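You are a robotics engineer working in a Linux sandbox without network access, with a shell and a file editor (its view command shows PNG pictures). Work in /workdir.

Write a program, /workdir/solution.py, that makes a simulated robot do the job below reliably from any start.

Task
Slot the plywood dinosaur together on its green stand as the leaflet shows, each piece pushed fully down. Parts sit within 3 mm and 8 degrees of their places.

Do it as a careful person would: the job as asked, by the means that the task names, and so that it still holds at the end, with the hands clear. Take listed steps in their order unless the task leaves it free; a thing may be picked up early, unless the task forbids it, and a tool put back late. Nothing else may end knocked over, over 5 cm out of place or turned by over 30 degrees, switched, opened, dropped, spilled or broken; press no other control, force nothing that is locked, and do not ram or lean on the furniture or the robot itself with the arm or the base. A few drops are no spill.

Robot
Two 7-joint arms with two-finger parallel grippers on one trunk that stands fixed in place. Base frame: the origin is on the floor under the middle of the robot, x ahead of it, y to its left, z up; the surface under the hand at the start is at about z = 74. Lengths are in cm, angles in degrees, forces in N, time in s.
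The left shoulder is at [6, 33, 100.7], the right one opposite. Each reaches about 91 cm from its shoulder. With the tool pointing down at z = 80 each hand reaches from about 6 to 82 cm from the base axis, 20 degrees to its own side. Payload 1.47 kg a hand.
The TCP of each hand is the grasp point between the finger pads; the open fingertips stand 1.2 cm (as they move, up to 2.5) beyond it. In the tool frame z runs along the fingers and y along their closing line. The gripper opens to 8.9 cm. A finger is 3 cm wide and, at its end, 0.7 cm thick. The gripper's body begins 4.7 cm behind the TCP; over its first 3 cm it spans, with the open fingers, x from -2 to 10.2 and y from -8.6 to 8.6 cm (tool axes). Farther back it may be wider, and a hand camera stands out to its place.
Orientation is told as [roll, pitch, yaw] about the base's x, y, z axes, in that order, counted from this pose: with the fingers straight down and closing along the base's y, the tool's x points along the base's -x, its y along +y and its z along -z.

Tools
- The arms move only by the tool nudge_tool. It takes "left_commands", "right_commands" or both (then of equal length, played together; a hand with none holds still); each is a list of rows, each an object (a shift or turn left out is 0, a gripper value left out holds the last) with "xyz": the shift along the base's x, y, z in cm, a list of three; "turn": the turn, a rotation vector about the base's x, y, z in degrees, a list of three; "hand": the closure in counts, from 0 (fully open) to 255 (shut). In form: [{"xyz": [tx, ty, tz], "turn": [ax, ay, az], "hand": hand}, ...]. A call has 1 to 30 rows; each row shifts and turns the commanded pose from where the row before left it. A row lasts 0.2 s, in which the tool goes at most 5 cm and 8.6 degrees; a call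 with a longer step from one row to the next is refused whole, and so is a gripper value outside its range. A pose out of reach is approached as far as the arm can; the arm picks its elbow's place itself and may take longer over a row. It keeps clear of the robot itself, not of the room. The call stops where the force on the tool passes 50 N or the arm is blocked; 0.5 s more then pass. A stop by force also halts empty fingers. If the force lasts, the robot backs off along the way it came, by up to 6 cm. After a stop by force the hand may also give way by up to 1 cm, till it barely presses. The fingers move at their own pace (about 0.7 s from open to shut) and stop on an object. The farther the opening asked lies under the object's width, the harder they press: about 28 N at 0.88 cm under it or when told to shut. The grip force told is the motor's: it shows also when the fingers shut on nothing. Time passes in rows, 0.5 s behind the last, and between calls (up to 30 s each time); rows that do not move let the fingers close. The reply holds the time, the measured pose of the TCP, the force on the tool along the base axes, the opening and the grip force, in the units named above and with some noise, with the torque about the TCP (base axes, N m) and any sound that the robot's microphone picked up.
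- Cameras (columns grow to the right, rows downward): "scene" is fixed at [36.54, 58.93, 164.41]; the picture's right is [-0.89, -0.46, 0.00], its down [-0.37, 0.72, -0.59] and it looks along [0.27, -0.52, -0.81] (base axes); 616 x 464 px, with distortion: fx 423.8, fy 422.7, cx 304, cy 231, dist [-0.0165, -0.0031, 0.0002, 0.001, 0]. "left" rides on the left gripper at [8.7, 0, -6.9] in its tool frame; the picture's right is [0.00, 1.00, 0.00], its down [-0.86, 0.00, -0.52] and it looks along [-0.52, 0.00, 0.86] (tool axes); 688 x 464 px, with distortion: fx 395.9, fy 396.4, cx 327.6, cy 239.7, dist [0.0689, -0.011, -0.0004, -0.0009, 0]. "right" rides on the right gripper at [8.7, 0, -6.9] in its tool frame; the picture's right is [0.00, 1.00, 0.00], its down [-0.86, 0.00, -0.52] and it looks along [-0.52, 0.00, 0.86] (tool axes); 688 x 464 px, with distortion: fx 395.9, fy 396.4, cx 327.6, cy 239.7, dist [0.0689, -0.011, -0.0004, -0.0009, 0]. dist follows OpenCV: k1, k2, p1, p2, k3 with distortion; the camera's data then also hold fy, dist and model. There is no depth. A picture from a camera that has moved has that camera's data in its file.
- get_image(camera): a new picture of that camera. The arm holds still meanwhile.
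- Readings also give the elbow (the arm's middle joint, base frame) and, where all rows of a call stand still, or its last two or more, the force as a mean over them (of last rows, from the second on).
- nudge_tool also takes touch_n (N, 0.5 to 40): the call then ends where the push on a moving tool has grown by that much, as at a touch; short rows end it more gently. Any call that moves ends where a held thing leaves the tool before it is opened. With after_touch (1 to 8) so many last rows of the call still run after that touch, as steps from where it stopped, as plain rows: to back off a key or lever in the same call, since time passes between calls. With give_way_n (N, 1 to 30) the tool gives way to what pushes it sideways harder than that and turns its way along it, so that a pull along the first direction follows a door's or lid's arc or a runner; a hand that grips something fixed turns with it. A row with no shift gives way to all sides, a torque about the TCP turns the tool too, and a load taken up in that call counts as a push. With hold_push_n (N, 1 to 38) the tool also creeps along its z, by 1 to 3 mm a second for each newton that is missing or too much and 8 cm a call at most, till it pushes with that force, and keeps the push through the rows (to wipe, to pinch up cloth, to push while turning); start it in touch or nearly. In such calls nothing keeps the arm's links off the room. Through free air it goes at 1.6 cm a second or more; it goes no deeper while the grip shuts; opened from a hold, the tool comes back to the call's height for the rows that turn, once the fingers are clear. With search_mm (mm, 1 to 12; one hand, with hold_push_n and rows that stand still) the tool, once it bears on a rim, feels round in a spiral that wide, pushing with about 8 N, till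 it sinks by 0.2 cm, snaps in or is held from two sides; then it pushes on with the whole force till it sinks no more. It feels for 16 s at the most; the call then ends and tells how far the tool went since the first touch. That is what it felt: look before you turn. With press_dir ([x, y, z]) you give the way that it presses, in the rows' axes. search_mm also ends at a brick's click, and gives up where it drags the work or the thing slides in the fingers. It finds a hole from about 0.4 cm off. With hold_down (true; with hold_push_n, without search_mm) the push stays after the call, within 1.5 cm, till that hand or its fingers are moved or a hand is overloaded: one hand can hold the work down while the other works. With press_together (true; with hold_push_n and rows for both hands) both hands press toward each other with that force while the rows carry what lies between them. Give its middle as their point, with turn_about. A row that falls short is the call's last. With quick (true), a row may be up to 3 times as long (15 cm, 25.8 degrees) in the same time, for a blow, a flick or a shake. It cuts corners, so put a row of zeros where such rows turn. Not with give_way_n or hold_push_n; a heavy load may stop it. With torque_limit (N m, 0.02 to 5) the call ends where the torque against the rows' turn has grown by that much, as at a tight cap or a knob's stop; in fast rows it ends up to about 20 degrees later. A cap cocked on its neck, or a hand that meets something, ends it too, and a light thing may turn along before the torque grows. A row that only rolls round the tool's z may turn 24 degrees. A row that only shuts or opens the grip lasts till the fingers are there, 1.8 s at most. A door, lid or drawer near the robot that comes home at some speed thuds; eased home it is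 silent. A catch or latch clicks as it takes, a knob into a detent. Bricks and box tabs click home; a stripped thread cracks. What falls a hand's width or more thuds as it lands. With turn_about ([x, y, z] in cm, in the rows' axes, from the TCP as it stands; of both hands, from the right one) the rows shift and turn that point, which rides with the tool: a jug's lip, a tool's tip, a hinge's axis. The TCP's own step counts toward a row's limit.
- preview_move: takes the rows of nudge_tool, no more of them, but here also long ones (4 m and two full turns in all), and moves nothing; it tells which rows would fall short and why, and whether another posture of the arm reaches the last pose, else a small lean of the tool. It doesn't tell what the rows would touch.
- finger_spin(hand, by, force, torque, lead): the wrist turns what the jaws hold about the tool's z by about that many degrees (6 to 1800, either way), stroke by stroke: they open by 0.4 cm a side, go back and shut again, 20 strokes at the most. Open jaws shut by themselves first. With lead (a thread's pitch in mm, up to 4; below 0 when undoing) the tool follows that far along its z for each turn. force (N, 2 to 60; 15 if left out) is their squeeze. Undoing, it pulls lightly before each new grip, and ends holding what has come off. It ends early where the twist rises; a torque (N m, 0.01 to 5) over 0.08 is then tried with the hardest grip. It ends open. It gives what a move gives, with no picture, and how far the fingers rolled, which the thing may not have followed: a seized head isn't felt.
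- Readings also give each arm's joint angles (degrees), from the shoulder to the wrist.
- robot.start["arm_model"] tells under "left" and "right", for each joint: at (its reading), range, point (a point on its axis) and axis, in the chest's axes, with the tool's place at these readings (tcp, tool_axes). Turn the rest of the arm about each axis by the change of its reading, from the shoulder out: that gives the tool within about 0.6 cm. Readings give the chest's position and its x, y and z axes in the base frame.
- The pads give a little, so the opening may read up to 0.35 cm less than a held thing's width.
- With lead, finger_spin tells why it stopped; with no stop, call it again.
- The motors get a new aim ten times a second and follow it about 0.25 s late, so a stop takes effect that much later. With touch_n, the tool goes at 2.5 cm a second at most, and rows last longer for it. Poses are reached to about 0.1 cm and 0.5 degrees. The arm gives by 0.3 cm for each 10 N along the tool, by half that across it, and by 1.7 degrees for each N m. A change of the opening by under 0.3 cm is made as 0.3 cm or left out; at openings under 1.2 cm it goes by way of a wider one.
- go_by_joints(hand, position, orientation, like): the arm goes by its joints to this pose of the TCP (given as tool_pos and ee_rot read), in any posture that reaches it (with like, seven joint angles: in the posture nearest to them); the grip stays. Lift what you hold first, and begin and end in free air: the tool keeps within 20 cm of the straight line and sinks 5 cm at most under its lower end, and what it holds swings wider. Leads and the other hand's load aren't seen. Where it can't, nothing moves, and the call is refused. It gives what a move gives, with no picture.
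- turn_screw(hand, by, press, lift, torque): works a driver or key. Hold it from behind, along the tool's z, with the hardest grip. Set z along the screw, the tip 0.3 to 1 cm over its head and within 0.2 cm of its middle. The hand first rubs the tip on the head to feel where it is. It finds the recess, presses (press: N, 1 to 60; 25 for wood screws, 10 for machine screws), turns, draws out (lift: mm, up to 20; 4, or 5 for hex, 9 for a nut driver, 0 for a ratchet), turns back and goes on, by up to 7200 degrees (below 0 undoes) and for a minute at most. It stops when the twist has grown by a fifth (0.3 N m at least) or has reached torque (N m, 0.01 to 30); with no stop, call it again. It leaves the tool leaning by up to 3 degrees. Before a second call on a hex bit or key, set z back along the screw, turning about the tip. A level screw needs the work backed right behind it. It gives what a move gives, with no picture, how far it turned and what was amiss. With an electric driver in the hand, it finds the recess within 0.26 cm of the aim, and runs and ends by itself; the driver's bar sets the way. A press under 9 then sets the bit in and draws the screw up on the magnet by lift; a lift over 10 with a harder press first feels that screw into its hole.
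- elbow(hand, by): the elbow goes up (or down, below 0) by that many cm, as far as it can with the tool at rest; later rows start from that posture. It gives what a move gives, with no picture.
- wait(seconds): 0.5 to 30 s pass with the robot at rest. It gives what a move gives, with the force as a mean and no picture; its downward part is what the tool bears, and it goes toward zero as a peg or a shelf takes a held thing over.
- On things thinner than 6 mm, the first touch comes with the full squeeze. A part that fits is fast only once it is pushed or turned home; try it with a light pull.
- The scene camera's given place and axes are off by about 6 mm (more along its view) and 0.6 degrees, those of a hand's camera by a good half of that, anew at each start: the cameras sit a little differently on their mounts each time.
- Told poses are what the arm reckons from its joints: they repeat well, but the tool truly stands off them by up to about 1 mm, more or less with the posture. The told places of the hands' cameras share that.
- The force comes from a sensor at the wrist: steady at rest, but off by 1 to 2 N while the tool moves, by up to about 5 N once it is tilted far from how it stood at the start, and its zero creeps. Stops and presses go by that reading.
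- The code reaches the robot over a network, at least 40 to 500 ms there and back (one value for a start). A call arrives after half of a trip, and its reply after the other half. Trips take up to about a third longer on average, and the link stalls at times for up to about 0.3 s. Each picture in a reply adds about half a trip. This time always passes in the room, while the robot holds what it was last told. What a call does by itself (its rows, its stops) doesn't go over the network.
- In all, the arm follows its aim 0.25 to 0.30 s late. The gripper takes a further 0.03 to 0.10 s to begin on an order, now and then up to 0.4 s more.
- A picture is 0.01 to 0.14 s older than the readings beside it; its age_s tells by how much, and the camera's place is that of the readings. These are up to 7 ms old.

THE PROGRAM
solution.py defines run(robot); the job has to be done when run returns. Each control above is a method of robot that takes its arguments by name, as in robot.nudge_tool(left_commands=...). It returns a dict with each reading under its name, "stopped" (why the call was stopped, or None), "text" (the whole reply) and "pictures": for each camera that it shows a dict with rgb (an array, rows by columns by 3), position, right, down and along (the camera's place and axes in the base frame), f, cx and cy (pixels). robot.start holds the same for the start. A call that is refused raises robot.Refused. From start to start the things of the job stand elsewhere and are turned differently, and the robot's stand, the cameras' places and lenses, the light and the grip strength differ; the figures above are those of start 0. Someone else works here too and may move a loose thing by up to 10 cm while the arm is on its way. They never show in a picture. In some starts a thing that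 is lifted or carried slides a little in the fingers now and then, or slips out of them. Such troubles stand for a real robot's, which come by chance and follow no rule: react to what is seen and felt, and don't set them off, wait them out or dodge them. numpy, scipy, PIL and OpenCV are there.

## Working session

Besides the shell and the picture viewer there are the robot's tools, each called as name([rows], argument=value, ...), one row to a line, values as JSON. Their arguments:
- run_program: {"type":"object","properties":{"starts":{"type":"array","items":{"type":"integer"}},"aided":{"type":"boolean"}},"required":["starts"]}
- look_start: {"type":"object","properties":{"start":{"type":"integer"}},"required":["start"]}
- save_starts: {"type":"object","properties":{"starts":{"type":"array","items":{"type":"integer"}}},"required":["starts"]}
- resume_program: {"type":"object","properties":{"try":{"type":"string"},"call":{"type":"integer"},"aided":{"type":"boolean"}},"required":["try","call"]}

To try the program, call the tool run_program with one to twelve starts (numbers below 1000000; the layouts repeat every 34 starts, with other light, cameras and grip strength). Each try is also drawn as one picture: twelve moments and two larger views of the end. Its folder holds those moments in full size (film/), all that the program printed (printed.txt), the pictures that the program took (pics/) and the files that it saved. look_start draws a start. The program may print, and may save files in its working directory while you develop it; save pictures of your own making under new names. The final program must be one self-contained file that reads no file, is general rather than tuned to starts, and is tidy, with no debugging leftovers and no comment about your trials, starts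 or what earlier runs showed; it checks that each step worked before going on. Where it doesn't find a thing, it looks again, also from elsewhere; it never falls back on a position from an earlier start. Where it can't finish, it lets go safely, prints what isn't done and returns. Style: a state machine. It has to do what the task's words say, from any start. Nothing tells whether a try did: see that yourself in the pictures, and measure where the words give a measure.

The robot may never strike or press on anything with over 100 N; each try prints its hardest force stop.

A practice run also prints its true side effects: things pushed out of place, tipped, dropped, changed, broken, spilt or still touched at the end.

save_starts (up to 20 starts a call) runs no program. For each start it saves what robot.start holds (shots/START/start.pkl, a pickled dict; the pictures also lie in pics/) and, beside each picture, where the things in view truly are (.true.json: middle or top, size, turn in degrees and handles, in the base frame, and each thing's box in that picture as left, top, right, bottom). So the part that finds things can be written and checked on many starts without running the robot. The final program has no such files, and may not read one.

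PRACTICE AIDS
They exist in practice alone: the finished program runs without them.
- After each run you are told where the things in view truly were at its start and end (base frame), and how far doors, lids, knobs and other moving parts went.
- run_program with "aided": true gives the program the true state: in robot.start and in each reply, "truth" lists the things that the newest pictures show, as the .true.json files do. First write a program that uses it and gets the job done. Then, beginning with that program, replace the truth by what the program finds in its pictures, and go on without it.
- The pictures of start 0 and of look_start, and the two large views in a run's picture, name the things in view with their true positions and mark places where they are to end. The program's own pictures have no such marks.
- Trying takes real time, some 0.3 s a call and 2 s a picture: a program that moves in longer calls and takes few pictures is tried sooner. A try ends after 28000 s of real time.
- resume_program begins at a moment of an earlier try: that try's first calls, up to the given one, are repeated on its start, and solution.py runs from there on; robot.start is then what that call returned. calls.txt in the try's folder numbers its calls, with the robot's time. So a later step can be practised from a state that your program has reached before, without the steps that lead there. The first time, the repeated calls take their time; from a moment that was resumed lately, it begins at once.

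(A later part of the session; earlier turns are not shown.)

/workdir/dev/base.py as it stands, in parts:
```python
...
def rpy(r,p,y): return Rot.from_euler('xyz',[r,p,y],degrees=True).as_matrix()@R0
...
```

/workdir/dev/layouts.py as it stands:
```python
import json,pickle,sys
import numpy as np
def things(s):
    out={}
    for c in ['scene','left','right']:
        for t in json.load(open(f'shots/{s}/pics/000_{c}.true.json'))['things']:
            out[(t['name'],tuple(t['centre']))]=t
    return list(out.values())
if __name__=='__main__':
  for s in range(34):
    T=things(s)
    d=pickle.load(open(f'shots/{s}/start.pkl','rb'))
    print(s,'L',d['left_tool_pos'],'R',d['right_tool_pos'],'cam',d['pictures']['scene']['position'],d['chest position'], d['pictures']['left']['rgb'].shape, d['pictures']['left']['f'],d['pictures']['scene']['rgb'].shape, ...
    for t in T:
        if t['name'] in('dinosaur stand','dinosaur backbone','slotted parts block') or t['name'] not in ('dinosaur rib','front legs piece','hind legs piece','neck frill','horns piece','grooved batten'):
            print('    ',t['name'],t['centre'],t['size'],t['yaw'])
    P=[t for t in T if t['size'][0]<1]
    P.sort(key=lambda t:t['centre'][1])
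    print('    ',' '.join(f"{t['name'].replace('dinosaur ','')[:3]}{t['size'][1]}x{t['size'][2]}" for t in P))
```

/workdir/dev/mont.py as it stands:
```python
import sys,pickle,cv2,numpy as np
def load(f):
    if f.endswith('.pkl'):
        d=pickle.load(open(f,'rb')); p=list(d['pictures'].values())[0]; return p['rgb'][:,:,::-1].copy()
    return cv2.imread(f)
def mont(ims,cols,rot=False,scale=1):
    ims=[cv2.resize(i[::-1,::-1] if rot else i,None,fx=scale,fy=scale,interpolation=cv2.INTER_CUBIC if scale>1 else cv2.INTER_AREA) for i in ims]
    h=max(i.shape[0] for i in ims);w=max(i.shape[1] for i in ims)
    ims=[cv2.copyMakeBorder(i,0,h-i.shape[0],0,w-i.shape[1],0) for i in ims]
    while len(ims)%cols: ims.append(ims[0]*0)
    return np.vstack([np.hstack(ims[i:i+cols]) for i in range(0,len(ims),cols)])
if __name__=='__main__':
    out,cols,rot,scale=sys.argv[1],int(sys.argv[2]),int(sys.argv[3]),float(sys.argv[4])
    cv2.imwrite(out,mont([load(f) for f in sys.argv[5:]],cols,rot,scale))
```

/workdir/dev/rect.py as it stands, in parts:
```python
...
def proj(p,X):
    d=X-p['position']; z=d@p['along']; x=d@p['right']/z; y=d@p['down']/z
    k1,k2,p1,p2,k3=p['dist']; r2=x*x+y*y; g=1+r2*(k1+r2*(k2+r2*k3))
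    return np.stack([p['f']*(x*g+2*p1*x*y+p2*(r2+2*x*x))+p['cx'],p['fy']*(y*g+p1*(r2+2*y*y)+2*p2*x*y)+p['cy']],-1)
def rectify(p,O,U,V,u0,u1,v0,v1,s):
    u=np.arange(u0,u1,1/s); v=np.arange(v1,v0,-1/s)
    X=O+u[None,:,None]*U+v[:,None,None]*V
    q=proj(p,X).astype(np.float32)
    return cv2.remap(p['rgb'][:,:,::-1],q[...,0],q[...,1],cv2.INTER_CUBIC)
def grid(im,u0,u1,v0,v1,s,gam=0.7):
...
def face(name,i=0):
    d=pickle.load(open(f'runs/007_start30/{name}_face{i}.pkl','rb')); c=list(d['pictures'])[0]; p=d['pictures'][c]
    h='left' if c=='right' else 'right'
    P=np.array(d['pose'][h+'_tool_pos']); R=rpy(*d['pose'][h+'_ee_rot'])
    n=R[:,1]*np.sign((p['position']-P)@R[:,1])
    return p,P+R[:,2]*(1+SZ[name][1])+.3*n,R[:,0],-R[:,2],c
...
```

run_program(starts=[30], aided=true)

```text
start 30: the program ran to its end; ended at 467 s after 259 calls; force stops 3, the hardest at 74 N; side effects: none; picture: runs/008_start30/film.png
truly, at the start (base frame, cm): dinosaur stand middle [64.3, 20.5, 75.3], turned -85.0 degrees; dinosaur backbone middle [42.9, 17.9, 78.8], turned -90.0 degrees; front legs piece middle [56.2, 53.2, 82.1], turned -71.0 degrees; hind legs piece middle [56.6, -11.3, 82.2], turned -97.0 degrees; dinosaur rib middle [58.5, 46.5, 79.6], turned -71.0 degrees; dinosaur rib middle [55.0, 56.5, 80.3], turned -71.0 degrees; dinosaur rib middle [55.8, -18.3, 80.7], turned -97.0 degrees; dinosaur rib middle [57.4, -4.4, 80.5], turned -97.0 degrees; dinosaur rib middle [57.3, 49.8, 80.0], turned -71.0 degrees; dinosaur rib middle [55.4, -21.8, 79.1], turned -97.0 degrees; dinosaur rib middle [52.7, 63.1, 78.6], turned -71.0 degrees; dinosaur rib middle [57.0, -7.9, 78.1], turned -97.0 degrees; neck frill middle [56.2, -14.8, 79.0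], turned -97.0 degrees; horns piece middle [53.8, 59.7, 78.8], turned -71.0 degrees; grooved batten middle [42.9, 17.7, 75.1], turned -90.0 degrees; slotted parts block middle [56.4, -13.1, 75.1], turned -97.0 degrees
truly, at the end (base frame, cm): dinosaur stand middle [64.3, 20.5, 75.3], turned -85.0 degrees; dinosaur backbone middle [42.9, 17.7, 78.8], turned -90.0 degrees; front legs piece middle [39.9, 50.9, 74.3], turned 61.0 degrees; hind legs piece middle [40.1, -15.3, 74.3], turned 151.0 degrees; dinosaur rib middle [40.0, 64.8, 74.3], turned 72.0 degrees; dinosaur rib middle [67.5, 56.8, 74.3], turned -41.0 degrees; dinosaur rib middle [42.0, -41.8, 74.3], turned -24.0 degrees; dinosaur rib middle [40.1, -28.8, 74.3], turned -178.0 degrees; dinosaur rib middle [56.0, -34.8, 74.3], turned 84.0 degrees; dinosaur rib middle [55.2, 75.9, 74.3], turned 2.0 degrees; dinosaur rib middle [68.5, -28.1, 74.3], turned 1.0 degrees; neck frill middle [72.5, -39.0, 78.2], turned -153.0 degrees; horns piece middle [65.3, 64.1, 74.3], turned -2.0 degrees; grooved batten middle [42.9, 17.7, 75.1], turned -90.0 degrees; slotted parts block middle [56.4, -13.1, 75.1], turned -97.0 degrees; dinosaur leaflet middle [87.6, 21.9, 87.3], turned -85.0 degrees
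front [{'name': 'front legs piece', 'centre': [39.9, 50.9, 74.3], 'size': [0.6, 9.4, 14.7], 'yaw': 61.0, 'tilt': 90, 'foot_top_z': [74.0, 74.6]}]
red [{'name': 'dinosaur rib', 'centre': [40.0, 64.8, 74.3], 'size': [0.6, 8.0, 9.6], 'yaw': 72.0, 'tilt': 90, 'foot_top_z': [74.0, 74.6]}]
stopped stopped in row 8 (left hand): the force on the tool passed its limit at 66 N (the readings are from after the stop); the commanded pose is now the measured one
stopped stopped in row 2 (left hand): the force on the tool changed by as much as was asked; the commanded pose now lies on the row's line, as far along as the tool got
stopped stopped in row 2 (left hand): the force on the tool passed its limit at 66 N (the readings are from after the stop); the commanded pose is now the measured one
orange [{'name': 'dinosaur rib', 'centre': [67.5, 56.8, 74.3], 'size': [0.6, 10.0, 10.9], 'yaw': -41.0, 'tilt': 90, 'foot_top_z': [74.0, 74.6]}]
teal [{'name': 'dinosaur rib', 'centre': [41.2, 76.9, 74.3], 'size': [0.6, 9.4, 10.4], 'yaw': 92.0, 'tilt': 90, 'foot_top_z': [74.0, 74.6]}]
purple [{'name': 'dinosaur rib', 'centre': [55.2, 75.9, 74.3], 'size': [0.6, 5.6, 7.7], 'yaw': 2.0, 'tilt': 90, 'foot_top_z': [74.0, 74.6]}]
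horns [{'name': 'horns piece', 'centre': [65.3, 64.1, 74.3], 'size': [0.6, 4.6, 8.1], 'yaw': -2.0, 'tilt': 90, 'foot_top_z': [74.0, 74.6]}]
hind [{'name': 'hind legs piece', 'centre': [40.1, -15.3, 74.3], 'size': [0.6, 11.6, 14.8], 'yaw': 151.0, 'tilt': 90, 'foot_top_z': [74.0, 74.6]}]
green [{'name': 'dinosaur rib', 'centre': [40.1, -28.8, 74.3], 'size': [0.6, 10.8, 11.3], 'yaw': -178.0, 'tilt': 90, 'foot_top_z': [74.0, 74.6]}]
yellow [{'name': 'dinosaur rib', 'centre': [42.0, -41.8, 74.3], 'size': [0.6, 11.4, 11.8], 'yaw': -24.0, 'tilt': 90, 'foot_top_z': [74.0, 74.6]}]
blue [{'name': 'dinosaur rib', 'centre': [56.0, -34.8, 74.3], 'size': [0.6, 7.0, 8.7], 'yaw': 84.0, 'tilt': 90, 'foot_top_z': [74.0, 74.6]}]
pink [{'name': 'dinosaur rib', 'centre': [68.5, -28.1, 74.3], 'size': [0.6, 4.4, 6.6], 'yaw': 1.0, 'tilt': 90, 'foot_top_z': [74.0, 74.6]}]
frill []
stopped stopped in row 4 (left hand): the force on the tool changed by as much as was asked; the commanded pose now lies on the row's line, as far along as the tool got
stopped stopped in row 2 (left hand): the force on the tool passed its limit at 74 N (the readings are from after the stop); the commanded pose is now the measured one
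spine []
```

```bash
cd /workdir && d=runs/008_start30; python3 dev/mont.py view/a.png 4 0 0.6 $d/*_flat*.pkl $d/frill_far.pkl
```

```text
(no output)
```

View /workdir/view/a.png

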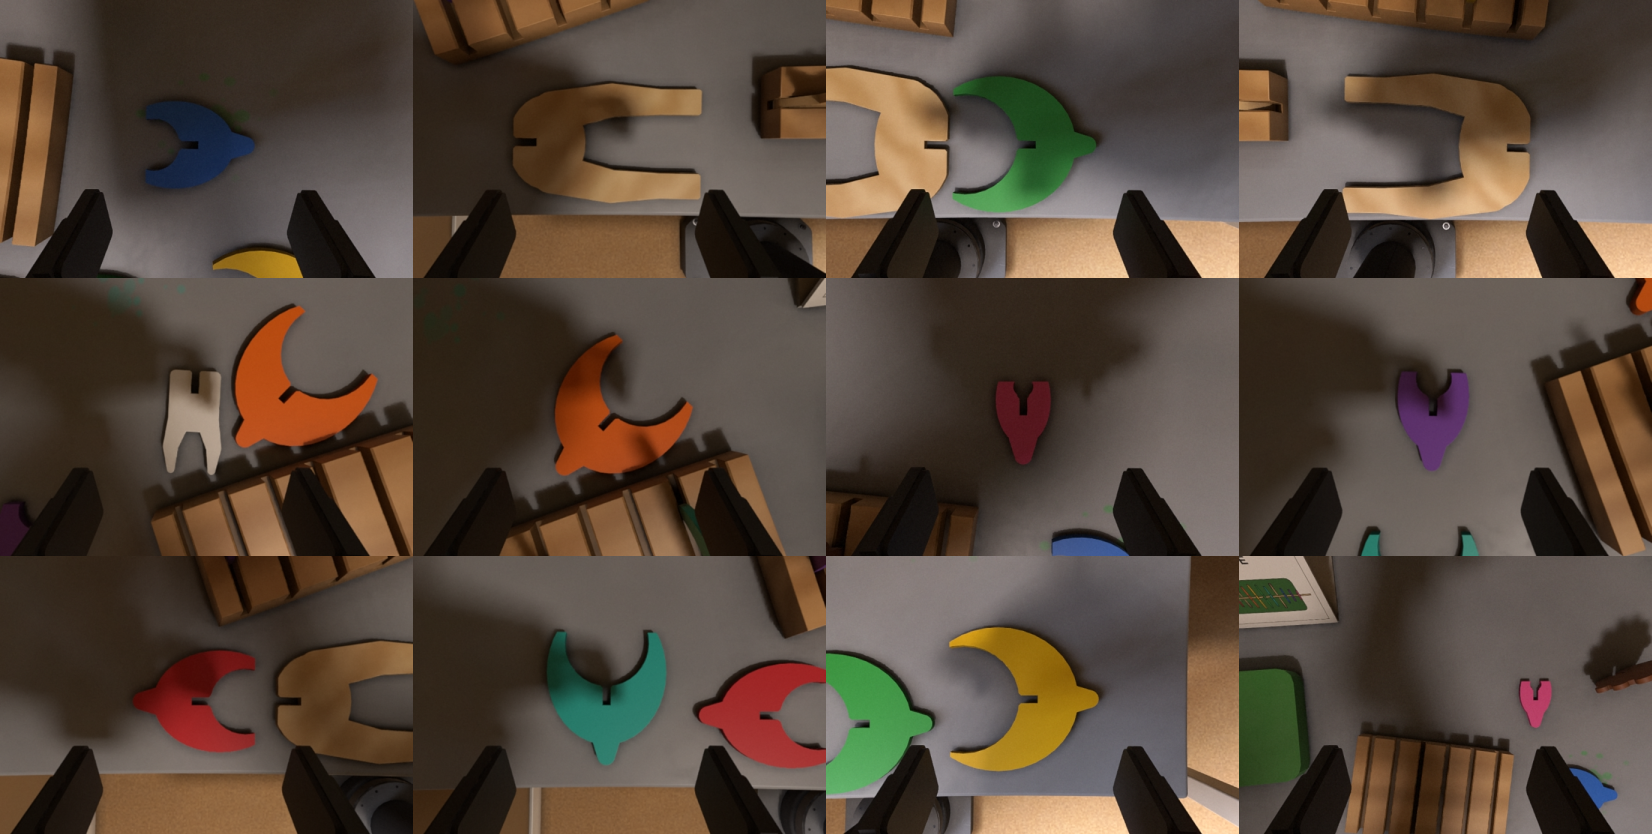

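```bash
cd /workdir && cat > dev/r2.py <<'E'
from rect import *
from mont import mont
s=45
parts=[]
for i,(a,b) in enumerate([(-21.5,-10.5),(-10.5,-3.5),(-3.5,3.5),(3.5,10.5),(10.5,21.5)]):
    p,O,U,V,c=face('spine',i)
    parts.append(rectify(p,O,U,V,a,b,-1,9,s))
sp=grid(np.hstack(parts),-21.5,21.5,-1,9,s)
def flat(f,c,yaw,z,w,h,s):
    d=pickle.load(open(f,'rb')); p=list(d['pictures'].values())[0]
    a=np.radians(yaw); U=np.array([np.cos(a),np.sin(a),0]); V=np.array([-U[1],U[0],0])
    return grid(rectify(p,np.array([*c,z]),U,V,-w,w,-h,h,s),-w,w,-h,h,s)
D='runs/008_start30/'
r2=[grid(rectify(*face('frill')[:4],-5.5,5.5,-1,9,s),-5.5,5.5,-1,9,s),flat(D+'horns_flat0.pkl',[65.3,64.1],88,74.6,3.2,5,s),flat(D+'pink_flat0.pkl',[68.5,-28.1],91,74.6,3,5,s),flat(D+'purple_flat0.pkl',[55.2,75.9],92,74.6,3.5,5,s),flat(D+'red_flat0.pkl',[40,64.8],0,74.6,5,5,s)]
r3=[flat(D+'cal_st0.pkl',[64.3,20.5],-85,76.6,17,8,32),flat(D+'cal_br0.pkl',[56.4,-13.1],-97,76.2,12,8,32)]
cv2.imwrite('view/a.png',np.vstack([cv2.copyMakeBorder(i,0,0,0,1950-i.shape[1],0) for i in(sp,np.hstack(r2),np.hstack(r3))]))
E
python3 dev/r2.py
```

```text
(no output)
```

View /workdir/view/a.png

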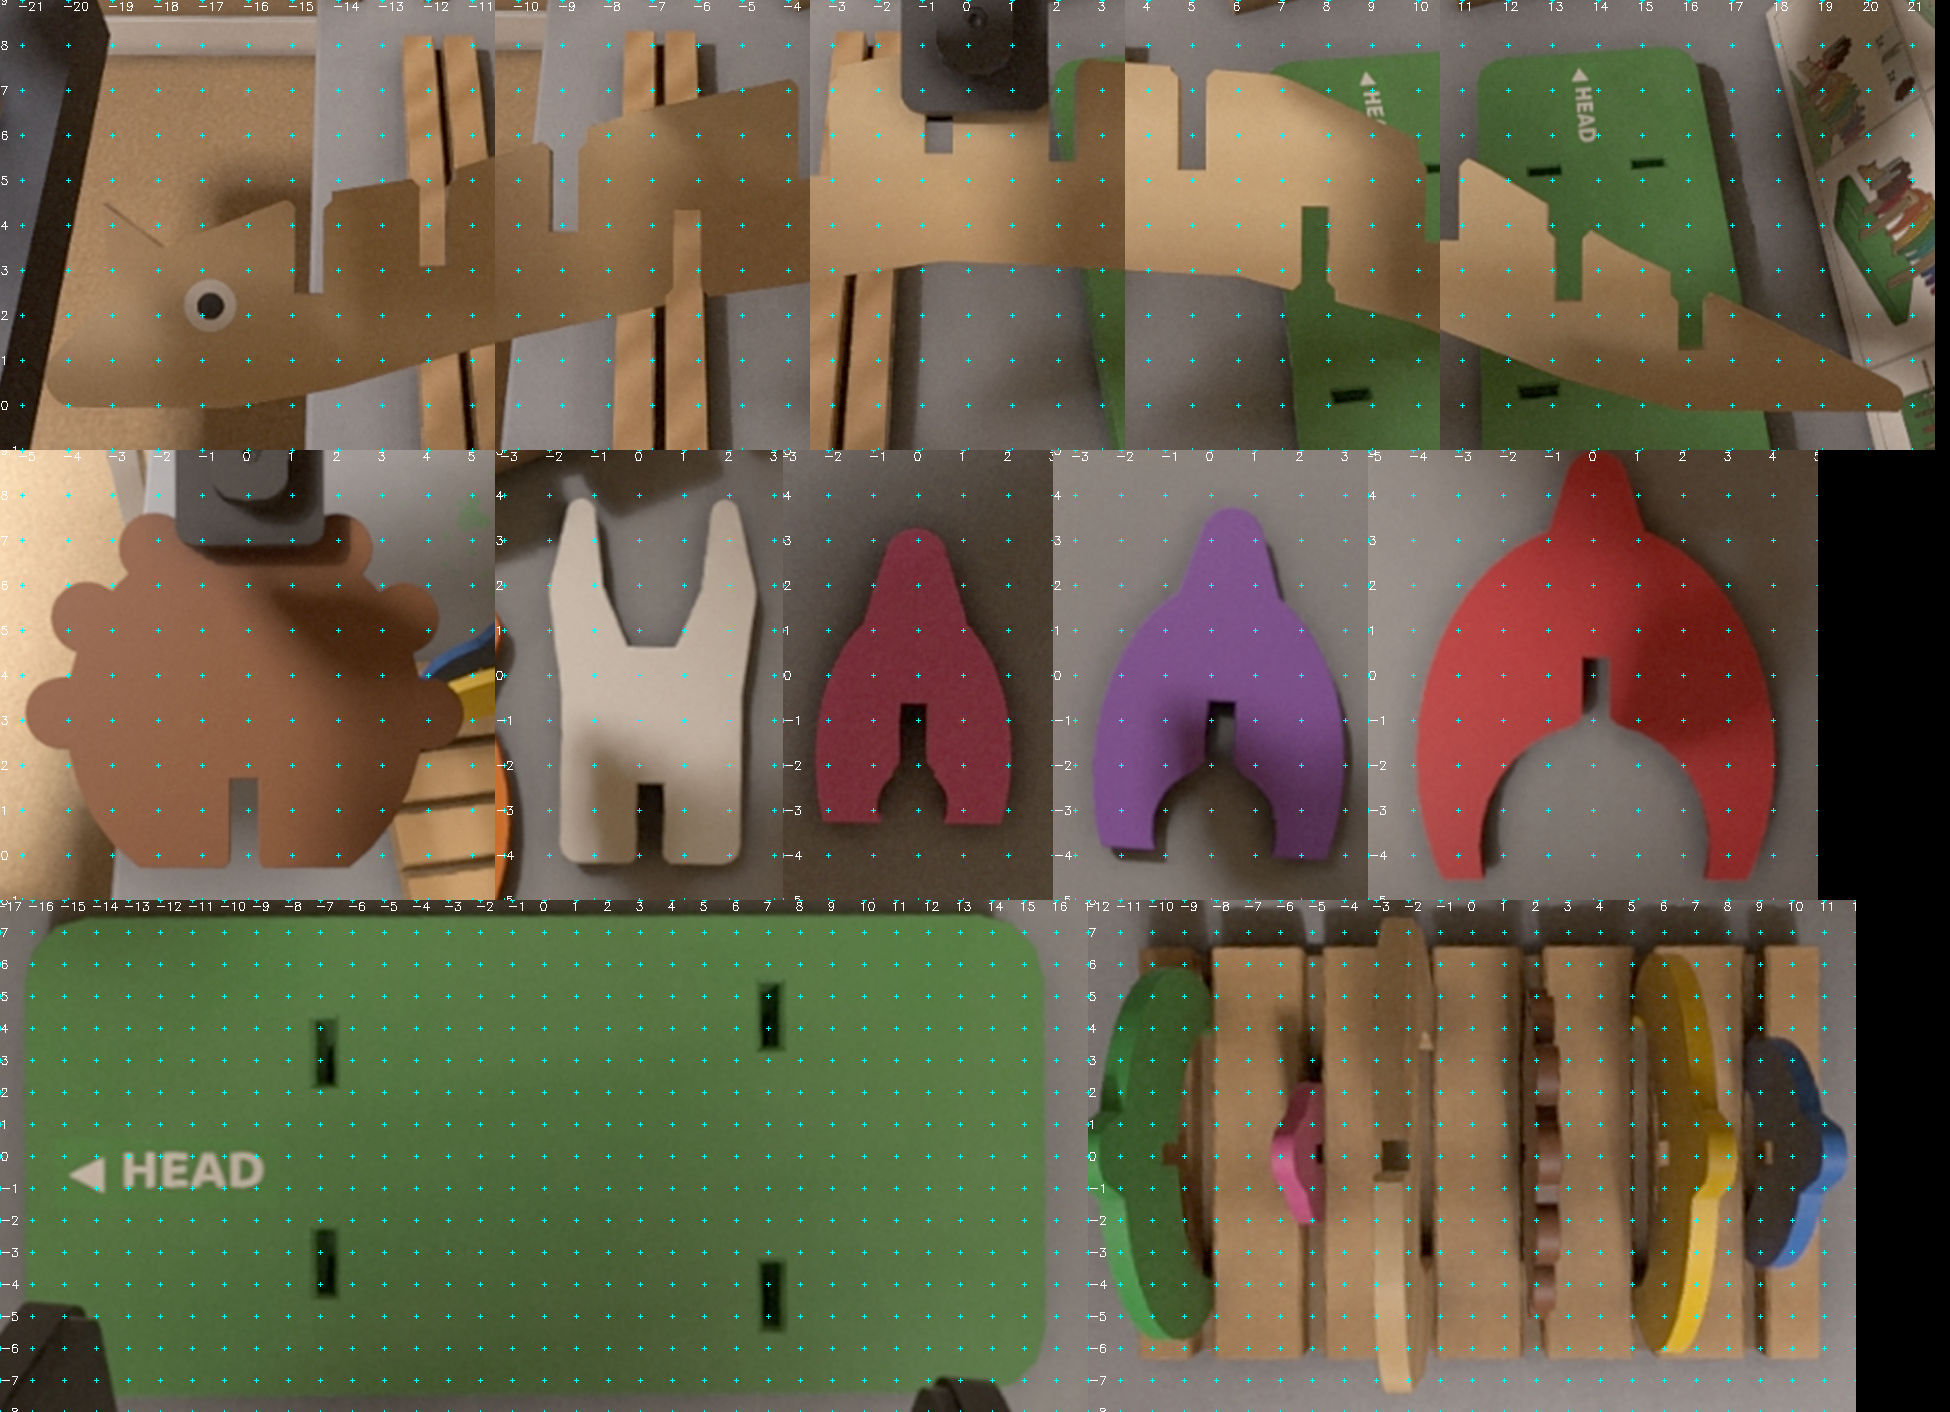

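```bash
cd /workdir && ls runs/008_start30/pics | head -12; df -h . | tail -1; mkdir -p src && cat > src/10_geometry.py <<'E'
# ---------------------------------------------------------------- poses (4 x 4, cm and degrees)

def pose(xyz=(0, 0, 0), rot=None):
    T = np.eye(4)
    T[:3, 3] = xyz
    if rot is not None:
        T[:3, :3] = rot
    return T


def shift(x=0.0, y=0.0, z=0.0):
    return pose((x, y, z))


def turn(axis, degrees):
    c, s = math.cos(math.radians(degrees)), math.sin(math.radians(degrees))
    i, j = {"x": (1, 2), "y": (2, 0), "z": (0, 1)}[axis]
    T = np.eye(4)
    T[i, i], T[i, j], T[j, i], T[j, j] = c, -s, s, c
    return T


def inverse(T):
    return pose(-T[:3, :3].T @ T[:3, 3], T[:3, :3].T)


def apply(T, points):
    return np.asarray(points) @ T[:3, :3].T + T[:3, 3]


def rot_matrix(vector):
    return cv2.Rodrigues(np.asarray(vector, float))[0]


def rot_vector(matrix):
    return Rotation.from_matrix(matrix).as_rotvec()


def gap(A, B):
    """Distance and angle between two poses."""
    angle = np.linalg.norm(rot_vector(A[:3, :3].T @ B[:3, :3]))
    return np.linalg.norm(A[:3, 3] - B[:3, 3]), math.degrees(angle)


def bearing(vector):
    return math.degrees(math.atan2(vector[1], vector[0]))


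def wrap(degrees):
    return (degrees + 180) % 360 - 180


# ---------------------------------------------------------------- shapes

class Shape:
    """An outline in x and y (with holes, if more loops follow), drawn out from z0 to z1."""

    CELL = 0.04
    BORDER = 3.0

    def __init__(self, loops, z0, z1, colour, spacing=0.3):
        self.loops = [self._wound(np.array(loop, float), outer=i == 0) for i, loop in enumerate(loops)]
        self.colour = colour
        self.low = np.append(self.loops[0].min(0), z0)
        self.high = np.append(self.loops[0].max(0), z1)
        self.middle = (self.low + self.high) / 2
        self._map_distances()
        self._sample_edges(spacing)

    @staticmethod
    def _wound(loop, outer):
        ahead = np.roll(loop, -1, 0)
        anticlockwise = np.sum(loop[:, 0] * ahead[:, 1] - loop[:, 1] * ahead[:, 0]) > 0
        return loop if anticlockwise == outer else loop[::-1]

    def _map_distances(self):
        self.corner = self.low[:2] - self.BORDER
        size = np.ceil((self.high[:2] + self.BORDER - self.corner) / self.CELL).astype(int)
        solid = np.zeros(size[::-1], np.uint8)
        cv2.fillPoly(solid, [np.round((loop - self.corner) / self.CELL * 16).astype(np.int32)
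                             for loop in self.loops], 1, shift=4)
        outside = cv2.distanceTransform(1 - solid, cv2.DIST_L2, 5)
        inside = cv2.distanceTransform(solid, cv2.DIST_L2, 5)
        self.distances = (outside - inside + solid) * self.CELL

    def _sample_edges(self, spacing):
        """Points on all edges, with the edge's direction and the normals of its two faces."""
        rows = []
        z0, z1 = self.low[2], self.high[2]
        for loop in self.loops:
            sides = np.roll(loop, -1, 0) - loop
            lengths = np.linalg.norm(sides, axis=1)
            along = sides / lengths[:, None]
            out = along[:, ::-1] * (1, -1)
            for i, corner in enumerate(loop):
                count = int(lengths[i] / spacing + 0.25)
                for k in range(count):
                    point = corner + sides[i] * (k + 0.5) / count
                    rows += [[*point, z, *along[i], 0, 0, 0, side, *out[i], 0] for z, side in ((z0, -1), (z1, 1))]
                if along[i] @ out[i - 1] < -1e-6:
                    count = max(2, int((z1 - z0) / spacing))
                    rows += [[*corner, z0 + (z1 - z0) * (k + 1) / (count + 1), 0, 0, 1, *out[i - 1], 0, *out[i], 0]
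                             for k in range(count)]
        self.points, self.tangents, self.normals_a, self.normals_b = np.split(np.array(rows), 4, axis=1)
        self.sharp = np.sum(self.normals_a * self.normals_b, 1) < 0.6

    def outline_distance(self, points):
        """Distance from the outline in x and y; below zero inside."""
        cell = np.rint((points[..., :2] - self.corner) / self.CELL).astype(int)
        rows, columns = self.distances.shape
        return self.distances[np.clip(cell[..., 1], 0, rows - 1), np.clip(cell[..., 0], 0, columns - 1)]

    def distance(self, points):
        """About the distance from the solid; it counts up to BORDER at least."""
        beyond = np.abs(points - self.middle) - (self.high - self.middle)
        return np.maximum(self.outline_distance(points), beyond.max(-1))

    def inner_points(self, spacing, margin):
        """A grid of points in the middle plane, at least margin inside the outline."""
        half = np.floor((self.high - self.middle)[:2] / spacing)
        x, y = np.meshgrid(*(np.arange(-n, n + 1) * spacing for n in half))
        grid = np.stack([x.ravel(), y.ravel(), np.zeros(x.size)], 1) + self.middle
        return grid[self.outline_distance(grid) < -margin]

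    def hides(self, points, eye, margin):
        """Which lines of sight from the points to the eye run through the solid, grown by margin."""
        ray = eye - points
        ray[np.abs(ray) < 1e-9] = 1e-9
        a, b = (self.low - margin - points) / ray, (self.high + margin - points) / ray
        enter = np.maximum(np.minimum(a, b).max(1), 0)
        leave = np.minimum(np.maximum(a, b).min(1), 1)
        hidden = enter < leave
        steps = enter[hidden, None] + (leave - enter)[hidden, None] * np.linspace(0, 1, 20)
        probes = points[hidden, None] + steps[..., None] * ray[hidden, None]
        hidden[hidden] = (self.outline_distance(probes) < margin).any(1)
        return hidden
E
cat > dev/colors.py <<'E'
import sys; sys.path.insert(0,'dev')
from layouts import *
from rect import *
# finger close-up for modelling
from mont import *
ims=[]
for f in ('fing0','fing200','fing255'):
    im=load(f'runs/006_start30/{f}.pkl'); im=(255*(im/255.)**.5).astype(np.uint8)
    ims.append(im[264:,(20 if f=='fing0' else 190):][:,:270])
cv2.imwrite('view/a.png',mont(ims,3,0,2.4))
E
python3 dev/colors.py
```

```text
000_left.json
000_left.png
000_right.json
000_right.png
000_scene.json
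000_scene.png
008_left.json
008_left.png
010_left.json
010_left.png
013_left.json
013_left.png
/dev/vda        252G  1.7G   80G   3% /
```

View /workdir/view/a.png

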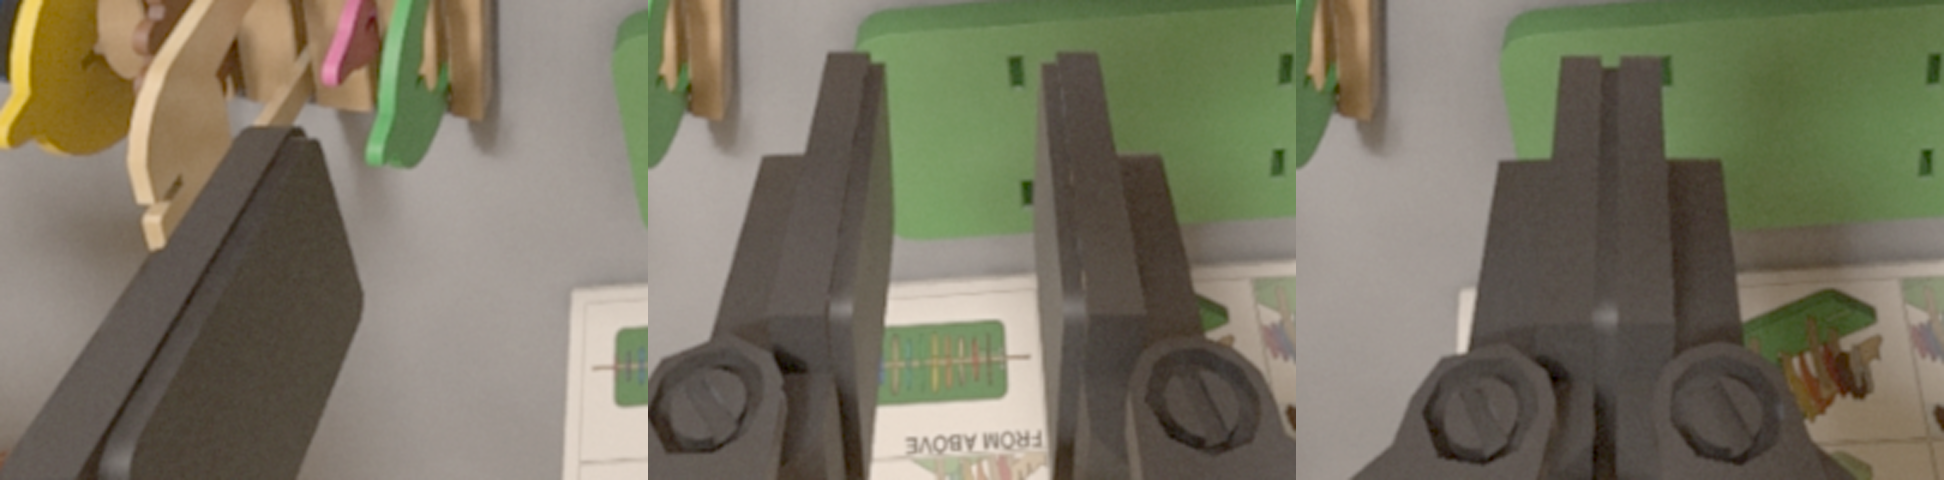

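```bash
cd /workdir && cat > src/00_head.py <<'E'
"""Slots the plywood dinosaur together on its green stand."""

import itertools
import math

import cv2
import numpy as np
from scipy.spatial.transform import Rotation


E
cat > dev/chk.py <<'E'
import sys; sys.path.insert(0,'dev')
from rect import *
from layouts import things
np.set_printoptions(precision=4,suppress=True,linewidth=150)
M=[]
for s in range(34):
    d=pickle.load(open(f'shots/{s}/start.pkl','rb'))
    for h in('left','right'):
        p=d['pictures'][h]; R=rpy(*d[h+'_ee_rot']); P=np.array(d[h+'_tool_pos'])
        M.append(np.r_[R.T@(p['position']-P),R.T@p['along'],R.T@p['right'],p['cx'],p['cy'],p['dist'][0]])
M=np.array(M);print(M.mean(0));print(M.std(0))
# colours
import colorsys
names={8.0:'red',10.0:'orange',11.4:'yellow',10.8:'green',7.0:'blue',5.6:'purple',4.4:'pink',9.8:'frill',4.6:'horns',11.6:'hind'}
C={}
for s in range(34):
    d=pickle.load(open(f'shots/{s}/start.pkl','rb'))
    for h in('left','right'):
        p=d['pictures'][h]; im=cv2.blur(p['rgb'],(2,2)).astype(float)
        px=im[::4,::4].reshape(-1,3); sat=1-px.min(1)/(px.max(1)+1); g=px[(sat<.3)&(px.max(1)>70)]; g=np.median(g,0); C.setdefault('grey',[]).append(g/g.mean())
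        for t in things(s):
            c=np.array(t['centre']); a=np.radians(t['yaw']); n=np.array([np.cos(a),np.sin(a),0]); u=np.array([-n[1],n[0],0])
            if t['size'][0]<1:
                nm=names.get(t['size'][1]) or ('teal' if t['size'][2]<11 else 'front')
                X=np.array([c[0],c[1],t['foot_top_z'][1]-.7])
                if nm in('horns','front','hind'): X=X-1.6*u
                if abs((p['position']-X)@n)>11: continue
            elif 'stand' in t['name']: nm='stand'; X=c+[0,0,1.3]
            elif 'batten' in t['name']: nm='batten'; X=c+[0,0,1.1]-1.7*u
            else: continue
            q=proj(p,X)
            if 0<q[0]<687 and 0<q[1]<(320 if not 190<q[0]<460 else 460): C.setdefault(nm,[]).append(im[int(q[1]+.5),int(q[0]+.5)]/g)
for k,v in C.items():
    v=np.array(v); hs=np.array([colorsys.rgb_to_hsv(*x) for x in v]); hs[:,0]=(hs[:,0]*360+60)%360-60
    print(k,len(v),'H',np.percentile(hs[:,0],[15,50,85]).round(),'S',np.percentile(hs[:,1],[15,50,85]).round(2),'V',np.percentile(hs[:,2],[15,50,85]).round(2))
print(np.array(C['grey']).min(0),np.array(C['grey']).max(0))
E
python3 dev/chk.py; cat runs/008_start30/pics/010_left.json
```

```text
[  8.7867  -0.0287  -6.8904  -0.5171  -0.0002   0.856   -0.0001   1.       0.0001 327.6    239.7      0.0689]
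[0.0247 0.0175 0.0429 0.0008 0.001  0.0005 0.001  0.     0.0009 0.     0.     0.    ]
grey 68 H [ 15.  30. 155.] S [0.02 0.06 0.14] V [1.01 1.04 1.08]
stand 35 H [103. 107. 109.] S [0.52 0.53 0.55] V [0.64 0.75 0.9 ]
batten 35 H [31. 32. 33.] S [0.51 0.54 0.56] V [1.09 1.23 1.44]
hind 13 H [33. 34. 36.] S [0.36 0.44 0.51] V [0.77 1.01 1.34]
green 7 H [ 99. 115. 122.] S [0.23 0.48 0.57] V [0.59 0.85 0.96]
pink 13 H [-22. -13.  24.] S [0.49 0.57 0.62] V [0.67 0.95 1.4 ]
blue 23 H [218. 221. 239.] S [0.09 0.49 0.67] V [0.58 0.95 1.26]
yellow 22 H [36. 42. 44.] S [0.37 0.76 0.83] V [0.86 1.05 1.55]
frill 21 H [19. 22. 29.] S [0.4  0.57 0.65] V [0.39 0.53 0.73]
purple 2 H [268. 270. 273.] S [0.48 0.5  0.53] V [1.05 1.13 1.21]
horns 1 H [31. 31. 31.] S [0.08 0.08 0.08] V [1.32 1.32 1.32]
[0.9723 0.9687 0.9009] [1.1191 1.0162 1.0328]
{"position": [69.91, 10.84, 105.5], "right": [-0.8681, -0.4965, -0.0014], "down": [-0.4638, 0.8101, 0.3585], "along": [-0.1768, 0.3119, -0.9335], "f": 395.9, "cx": 327.6, "cy": 239.7, "fy": 396.4, "dist": [0.0689, -0.011, -0.0004, -0.0009, 0], "model": "radial", "age_s": 0.079}
```

```bash
cd /workdir && cat > src/20_parts.py <<'E'


# ---------------------------------------------------------------- the kit

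PLY = 0.6
SLOT = 0.31
UPRIGHT = turn("x", 90)

# Hue (degrees), its tolerance, and the least and the most saturation.
COLOURS = {
    "wood": (33, 7, 0.36, 0.68), "stand": (105, 17, 0.42, 0.8), "grey": (0, 360, -1, 0.2),
    "red": (0, 7, 0.6, 1), "orange": (20, 6, 0.75, 1), "yellow": (44, 6, 0.7, 1),
    "green": (120, 16, 0.42, 1), "teal": (172, 18, 0.4, 1), "blue": (220, 14, 0.35, 1),
    "purple": (277, 22, 0.35, 1), "pink": (341, 10, 0.45, 0.85), "brown": (20, 6, 0.45, 0.78),
}


def arc(centre, radii, start, end, count):
    angles = np.radians(np.linspace(start, end, count))
    return list(np.stack([np.cos(angles), np.sin(angles)], 1) * radii + centre)


def mirrored(half):
    return [(x, y) for x, y in half] + [(-x, y) for x, y in half[::-1] if x > 1e-6]


def rectangle(x0, x1, y0, y1):
    return [(x0, y0), (x1, y0), (x1, y1), (x0, y1)]


def plate(outline, colour, spacing=0.3):
    return Shape([outline], -PLY / 2, PLY / 2, colour, spacing)


def rib_outline(height, seat, outer, inner):
    """A crescent with a knob. Each ellipse is (half width, half height, height of its middle)."""
    def span(ellipse, top_x):
        a, b, middle = ellipse
        return arc((0, middle), (a, b), -math.degrees(math.asin(middle / b)),
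                   math.degrees(math.acos(top_x / a)), int(5 + 2 * b))
    arch = span(inner, SLOT + 0.15)
    slot = [(0, seat), (SLOT, seat), (SLOT, arch[-1][1] + 0.17)]
    return mirrored(slot + arch[::-1] + span(outer, 1.08) + arc((0, height - 0.65), (0.65, 0.65), 17, 90, 4))


def legs_outline(height, foot, crotch, belly, knee, hip, hip_x):
    return mirrored([(0, belly), ((foot - 1.9) / 2, belly + (crotch - belly) / 4), (foot - 1.9, crotch), (foot - 1.2, knee), (foot - 1, 3), (foot - 1, 0.15), (foot - 0.85, 0),
                     (foot + 0.85, 0), (foot + 1, 0.15), (foot + 1, 3), (foot + 1.4, knee)]
                    + arc((hip_x, hip), (foot + 0.7 - hip_x, height - hip), 5, 90, 8)
                    + [(SLOT + 0.15, height), (SLOT, height - 0.15), (SLOT, height - 1.8), (0, height - 1.8)])


def stand_shape(radius=2.5,m=(0.38,1.08)):
    corners = [(16 - radius, 7.5 - radius), (radius - 16, 7.5 - radius), (radius - 16, radius - 7.5), (16 - radius, radius - 7.5)]
    outline = [p for i, corner in enumerate(corners) for p in arc(corner, (radius, radius), 90 * i, 90 * i + 90, 7)]
    mortises = [rectangle(x - m[0], x + m[0], side * y - m[1], side * y + m[1])
                for x, y in ((-7, 3.3), (7, 4.4)) for side in (-1, 1)]
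    return Shape([outline] + mortises, 0, 2.6, "stand")


def grooved_shape(width, length, grooves, half=0.35):
    top = [p for x in grooves for p in ((x - half, 2.2), (x - half, 0.8), (x + half, 0.8), (x + half, 2.2))]
    outline = [(-width / 2, 0), (-width / 2, 2.2)] + top + [(width / 2, 2.2), (width / 2, 0)]
    return Shape([outline], -length / 2, length / 2, "wood", 0.5)
E
cat > src/30_vision.py <<'E'


# ---------------------------------------------------------------- fitting shapes to pictures

class Link:
    """One pose in a chain of poses. A fit may change it by about sigma (three cm, three degrees)."""

    def __init__(self, T, sigma=(0,) * 6):
        self.reset(T, sigma)

    def reset(self, T, sigma):
        self.base = self.T = T
        self.sigma = np.array(sigma, float) * ((1,) * 3 + (math.radians(1),) * 3)
        self.change = np.zeros(6)

    def step(self, step):
        self.change = self.change + step
        by = self.change * self.sigma
        self.T = self.base @ pose(by[:3], rot_matrix(by[3:]))


def chained(chain):
    T = np.eye(4)
    for link in chain:
        T = T @ link.T
    return T


class Body:
    """A shape at the end of a chain of links."""

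    def __init__(self, shape, *chain):
        self.shape, self.chain = shape, chain

    @property
    def T(self):
        return chained(self.chain)


class View:
    """A picture, its camera's place, and the bodies that may stand in front of the lens."""

    def __init__(self, picture, chain, white, blinds=()):
        self.chain, self.blinds = chain, list(blinds)
        self.focal = np.array([picture["f"], picture.get("fy", picture["f"])])
        self.centre = np.array([picture["cx"], picture["cy"]])
        self.lens = np.array(picture.get("dist", np.zeros(5)), float)
        self.rgb = cv2.GaussianBlur(np.asarray(picture["rgb"], np.float32) / np.float32(white), (0, 0), 0.7)
        self.size = np.array(self.rgb.shape[1::-1])
        self.hsv = cv2.cvtColor(self.rgb, cv2.COLOR_RGB2HSV)
        self.masks = {}

    @property
    def T(self):
        return chained(self.chain)

    def mask(self, colour):
        """How well each pixel has that colour, from 0 to 1."""
        if colour not in self.masks:
            hue, tolerance, least, most = COLOURS[colour]
            h, s, v = cv2.split(self.hsv)
            fits = np.clip(2 - np.abs(wrap(h - hue)) / tolerance, 0, 1)
            fits *= np.clip(1 + np.minimum(s - least, most - s) / 0.12, 0, 1)
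            self.masks[colour] = fits * np.clip(v / 10 - 1, 0, 1)
        return self.masks[colour]

    def project(self, points):
        """Pixels of points of the base frame; far outside the picture for those not in view."""
        local = apply(inverse(self.T), points)
        depth = np.maximum(local[..., 2], 0.5)
        x, y = local[..., 0] / depth, local[..., 1] / depth
        k1, k2, p1, p2, k3 = self.lens
        r2 = np.minimum(x * x + y * y, 2)
        gain = 1 + r2 * (k1 + r2 * (k2 + r2 * k3))
        bent = np.stack([x * gain + 2 * p1 * x * y + p2 * (r2 + 2 * x * x),
                         y * gain + 2 * p2 * x * y + p1 * (r2 + 2 * y * y)], -1)
        return np.where(((r2 < 2) & (depth > 0.5))[..., None], bent * self.focal + self.centre, -1000)

    def shows(self, pixels, border=0):
        return ((pixels >= border) & (pixels <= self.size - 1 - border)).all(-1)

    @staticmethod
    def sample(image, pixels):
        return cv2.remap(image, pixels.astype(np.float32), None, cv2.INTER_LINEAR, borderMode=cv2.BORDER_REPLICATE)

    def unhidden(self, points, bodies, margin=0.1):
        seen = np.ones(len(points), bool)
        eye = self.T[:3, 3]
        for body in [*bodies, *self.blinds]:
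            back = inverse(body.T)
            seen[seen] = ~body.shape.hides(apply(back, points[seen]), apply(back, eye), margin)
        return seen


class Edges:
    """The edges of one body that one view should show, and the picture's edges near them."""

    def __init__(self, view, body, others, reach):
        self.view, self.body = view, body
        shape, T = body.shape, body.T
        eye = apply(inverse(T), view.T[:3, 3])
        sight = eye - shape.points
        far = np.linalg.norm(sight, axis=1)
        sight /= far[:, None]
        facing_a, facing_b = np.sum(sight * shape.normals_a, 1), np.sum(sight * shape.normals_b, 1)
        outline = (facing_a > 0) != (facing_b > 0)
        rim_pixels = facing_b * (shape.high[2] - shape.low[2]) * view.focal[0] / far
        blurred = (shape.tangents[:, 2] == 0) & (rim_pixels > 0.7) & (rim_pixels < 2.5)
        crease = (facing_a > 0) & (rim_pixels > 2.5) & shape.sharp
        keep = np.flatnonzero((outline | crease) & ~blurred & (np.abs(np.sum(sight * shape.tangents, 1)) < 0.97))
        keep = keep[view.shows(view.project(apply(T, shape.points[keep])), 4)]
        lifted = shape.points[keep] + 0.03 * (shape.normals_a[keep] + shape.normals_b[keep])
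        keep = keep[~shape.hides(lifted, eye, -0.025)]
        keep = keep[view.unhidden(apply(T, shape.points[keep]), [b for b in others if b is not body])]
        self.points, self.outline = shape.points[keep], outline[keep]
        self.count = len(keep)
        if self.count:
            self.pixels = view.project(apply(T, self.points))
            along = view.project(apply(T, self.points + 0.01 * shape.tangents[keep])) - self.pixels
            along /= np.linalg.norm(along, axis=1, keepdims=True)
            self.across = along[:, ::-1] * (1, -1)
            inward = -0.01 * (shape.normals_a[keep] + shape.normals_b[keep])
            inward = view.project(apply(T, self.points + inward)) - self.pixels
            self.across[np.sum(inward * self.across, 1) > 0] *= -1
            self._find_steps(along, int(reach) + 4)

    def _find_steps(self, along, reach):
        """Steps of colour on a line across each edge point: where they lie and how likely they are."""
        offsets = np.arange(-reach, reach + 1)
        lines = self.pixels[:, None] + offsets[:, None] * self.across[:, None]
        rgb = sum(self.view.sample(self.view.rgb, lines + k * along[:, None]) for k in (-1.5, 0, 1.5)) / 3
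        slope = np.linalg.norm(rgb[:, 2:] - rgb[:, :-2], axis=2)
        before, here, after = slope[:, :-2], slope[:, 1:-1], slope[:, 2:]
        peak = (here >= before) & (here > after)
        self.steps = offsets[2:-2] + peak * 0.5 * (after - before) / np.maximum(2 * here - before - after, 1e-6)
        contrast = here / (rgb[:, 2:-2].mean(2) + 30)
        match = self.view.sample(self.view.mask(self.body.shape.colour), lines)
        inside, outside = match[:, :-4], match[:, 4:]
        suits = np.where(self.outline[:, None], (0.05 + 0.95 * inside) * (1 - 0.6 * outside),
                         0.05 + 0.6 * np.minimum(inside, outside))
        self.likely = peak * np.clip((contrast - 0.04) / 0.16, 0, 1) * suits

    def moved(self, points):
        return np.sum((self.view.project(points) - self.pixels) * self.across, 1)

    def errors(self, spread):
        """For each point, the pixels to the edge that it most likely belongs to, and a weight."""
        to_steps = self.steps - self.moved(apply(self.body.T, self.points))[:, None]
        votes = self.likely * np.exp(-0.5 * (to_steps / spread) ** 2)
        total = votes.sum(1)
        return np.sum(votes * to_steps, 1) / (total + 1e-9), total / (total + 0.15)

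    def jacobian(self, free):
        points = apply(self.body.T, self.points)
        moved = self.moved(points)
        slope = np.stack([(self.moved(points + 1e-3 * axis) - moved) * 1e3 for axis in np.eye(3)], 1)
        columns = np.zeros((self.count, len(free), 6))
        for chain, sign in ((self.body.chain, 1), (self.view.chain, -1)):
            T = np.eye(4)
            for link in chain:
                axes = (T @ link.base)[:3, :3]
                T = T @ link.T
                if link in free:
                    twist = np.hstack([slope @ axes, np.cross(points - T[:3, 3], slope) @ axes])
                    columns[:, free.index(link)] += sign * twist * link.sigma
        return columns.reshape(self.count, -1)


def edges_in(shots, reach):
    found = [Edges(view, body, [*bodies, *others], reach) for view, bodies, others in shots for body in bodies]
    return [edges for edges in found if edges.count]


def fit(shots, free, reaches=(8, 4, 2)):
    """Moves the free links till the bodies' edges lie on those in the pictures.

    Each shot is (view, bodies to fit, other bodies that may hide them).
    """
    for reach in reaches:
        found = edges_in(shots, reach)
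        for spread in np.array([0.6, 0.5, 0.4, 0.35]) * reach:
            spread = max(spread, 0.8)
            normal = np.eye(6 * len(free))
            pull = -np.concatenate([link.change for link in free])
            for edges in found:
                errors, weights = edges.errors(spread)
                jacobian = edges.jacobian(free)
                weighted = jacobian.T * (weights / (1 + spread ** 2))
                normal += weighted @ jacobian
                pull += weighted @ errors
            for link, step in zip(free, np.linalg.solve(normal, pull).reshape(-1, 6)):
                link.step(step)


def agreement(shots):
    """The share of the bodies' outlines that the pictures show where they should be."""
    weights = [edges.errors(1.0)[1][edges.outline] for edges in edges_in(shots, 2)]
    return sum(np.sum(w > 0.4) for w in weights) / (sum(len(w) for w in weights) + 5)
E
cat > dev/lib.py <<'E'
import sys,glob,os,json,pickle
sys.path.insert(0,'/workdir/dev')
for _f in sorted(glob.glob('/workdir/src/*.py')): exec(compile(open(_f).read(),_f,'exec'))
from mont import mont
np.set_printoptions(precision=3,suppress=True,linewidth=170)
def loadpic(f):
    if f.endswith('.pkl'): return list(pickle.load(open(f,'rb'))['pictures'].values())[0]
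    p=json.load(open(f[:-4]+'.json')); p['rgb']=cv2.imread(f)[:,:,::-1].copy(); return p
def draw(shot,scale=1,gam=.7):
    v=shot[0]; im=np.clip(255*(v.rgb[:,:,::-1]/255)**gam,0,255).astype(np.uint8); im=cv2.resize(im,None,fx=scale,fy=scale,interpolation=cv2.INTER_CUBIC)
    for e in edges_in([shot],2):
        er,w=e.errors(1.)
        for q,k,o in zip(e.pixels,w,e.outline):
            cv2.circle(im,tuple(np.round(((q+.5)*scale-.5)*16).astype(int).tolist()),14,((0,255,0) if o else (255,255,0)) if k>.4 else ((0,0,255) if o else (255,0,255)),-1,cv2.LINE_AA,4)
    return im
def show(T):
    return f"{T[:3,3].round(2)} {Rotation.from_matrix(T[:3,:3]).as_euler('xyz',degrees=True).round(2)}"
def chg(l): 
    c=l.change*l.sigma; return np.r_[c[:3],np.degrees(c[3:])]
E
cat > dev/cal1.py <<'E'
from lib import *
import time
MOUNT=pose((8.79,-.03,-6.89),np.array([[0,1,0],[-.856,0,-.517],[-.517,0,.856]]).T)
def campose(p):
    u,_,vt=np.linalg.svd(np.array([p['right'],p['down'],p['along']]).T); return pose(p['position'],u@vt)
FING=Shape([[(0,2.5),(.8,2.5),(.8,1.3),(1.55,1.3),(1.55,-1.2),(2.6,-1.8),(4.5,-5),(0,-5)]],-1.7,1.7,'grey')
def mk(f,mount,w,sig=(.04,)*3+(.04,)*3):
    p=loadpic(f); tool=Link(campose(p)@inverse(MOUNT),sig)
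    A=np.array([[0,0,1,0],[1,0,0,0],[0,1,0,0],[0,0,0,1.]])
    bl=[Body(FING,tool,Link(turn('z',a)@shift(0,w/2,-1.2 if w>8 else 0)@A)) for a in(0,180)]
    return View(p,(tool,mount),np.array([1.05,.99,.96]),bl)
D='runs/008_start30/'
if __name__=='__main__':
    ml=Link(MOUNT,(.3,)*6)
    st=Body(stand_shape(),Link(shift(64.3,20.5,74)@turn('z',-85),(1,1,1,0,0,2)))
    V=[mk(D+f'cal_st{i}.pkl',ml,8.9) for i in range(6)]+[mk(f'runs/007_start30/stand{i}.pkl',ml,8.9) for i in range(3)]
    shots=[(v,[st],[]) for v in V]
    t=time.time();fit(shots,[ml,st.chain[0]]+[v.chain[0] for v in V],(16,8,4,2,2));print(time.time()-t)
    print(chg(ml),show(st.T))
    for s in shots: print(chg(s[0].chain[0]),agreement([s]))
    cv2.imwrite('view/a.png',mont([draw(shots[i],1.4) for i in (1,3,7,8)],2))
E
python3 dev/cal1.py
```

```text
0.30526256561279297
[ 0.184  0.162 -0.123  0.15   0.203 -0.161] [64.23 20.48 74.  ] [  0.    0.  -84.6]
[-0.009  0.002  0.023  0.004 -0.003 -0.002] 0.823170731707317
[-0.     0.002  0.009 -0.005  0.004  0.002] 0.8484848484848485
[ 0.007  0.025  0.005 -0.004  0.009  0.004] 0.8794788273615635
[ 0.025 -0.001 -0.018  0.001  0.004  0.009] 0.8130563798219584
[ 0.001 -0.007 -0.019 -0.001 -0.004 -0.012] 0.8603896103896104
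[-0.026  0.011  0.016 -0.004 -0.002 -0.01 ] 0.8610169491525423
[-0.009  0.004  0.01  -0.004 -0.005  0.006] 0.7886435331230284
[ 0.01  -0.03   0.007  0.01   0.001 -0.006] 0.8284023668639053
[ 0.001 -0.003 -0.038  0.003 -0.001  0.006] 0.8881578947368421
```

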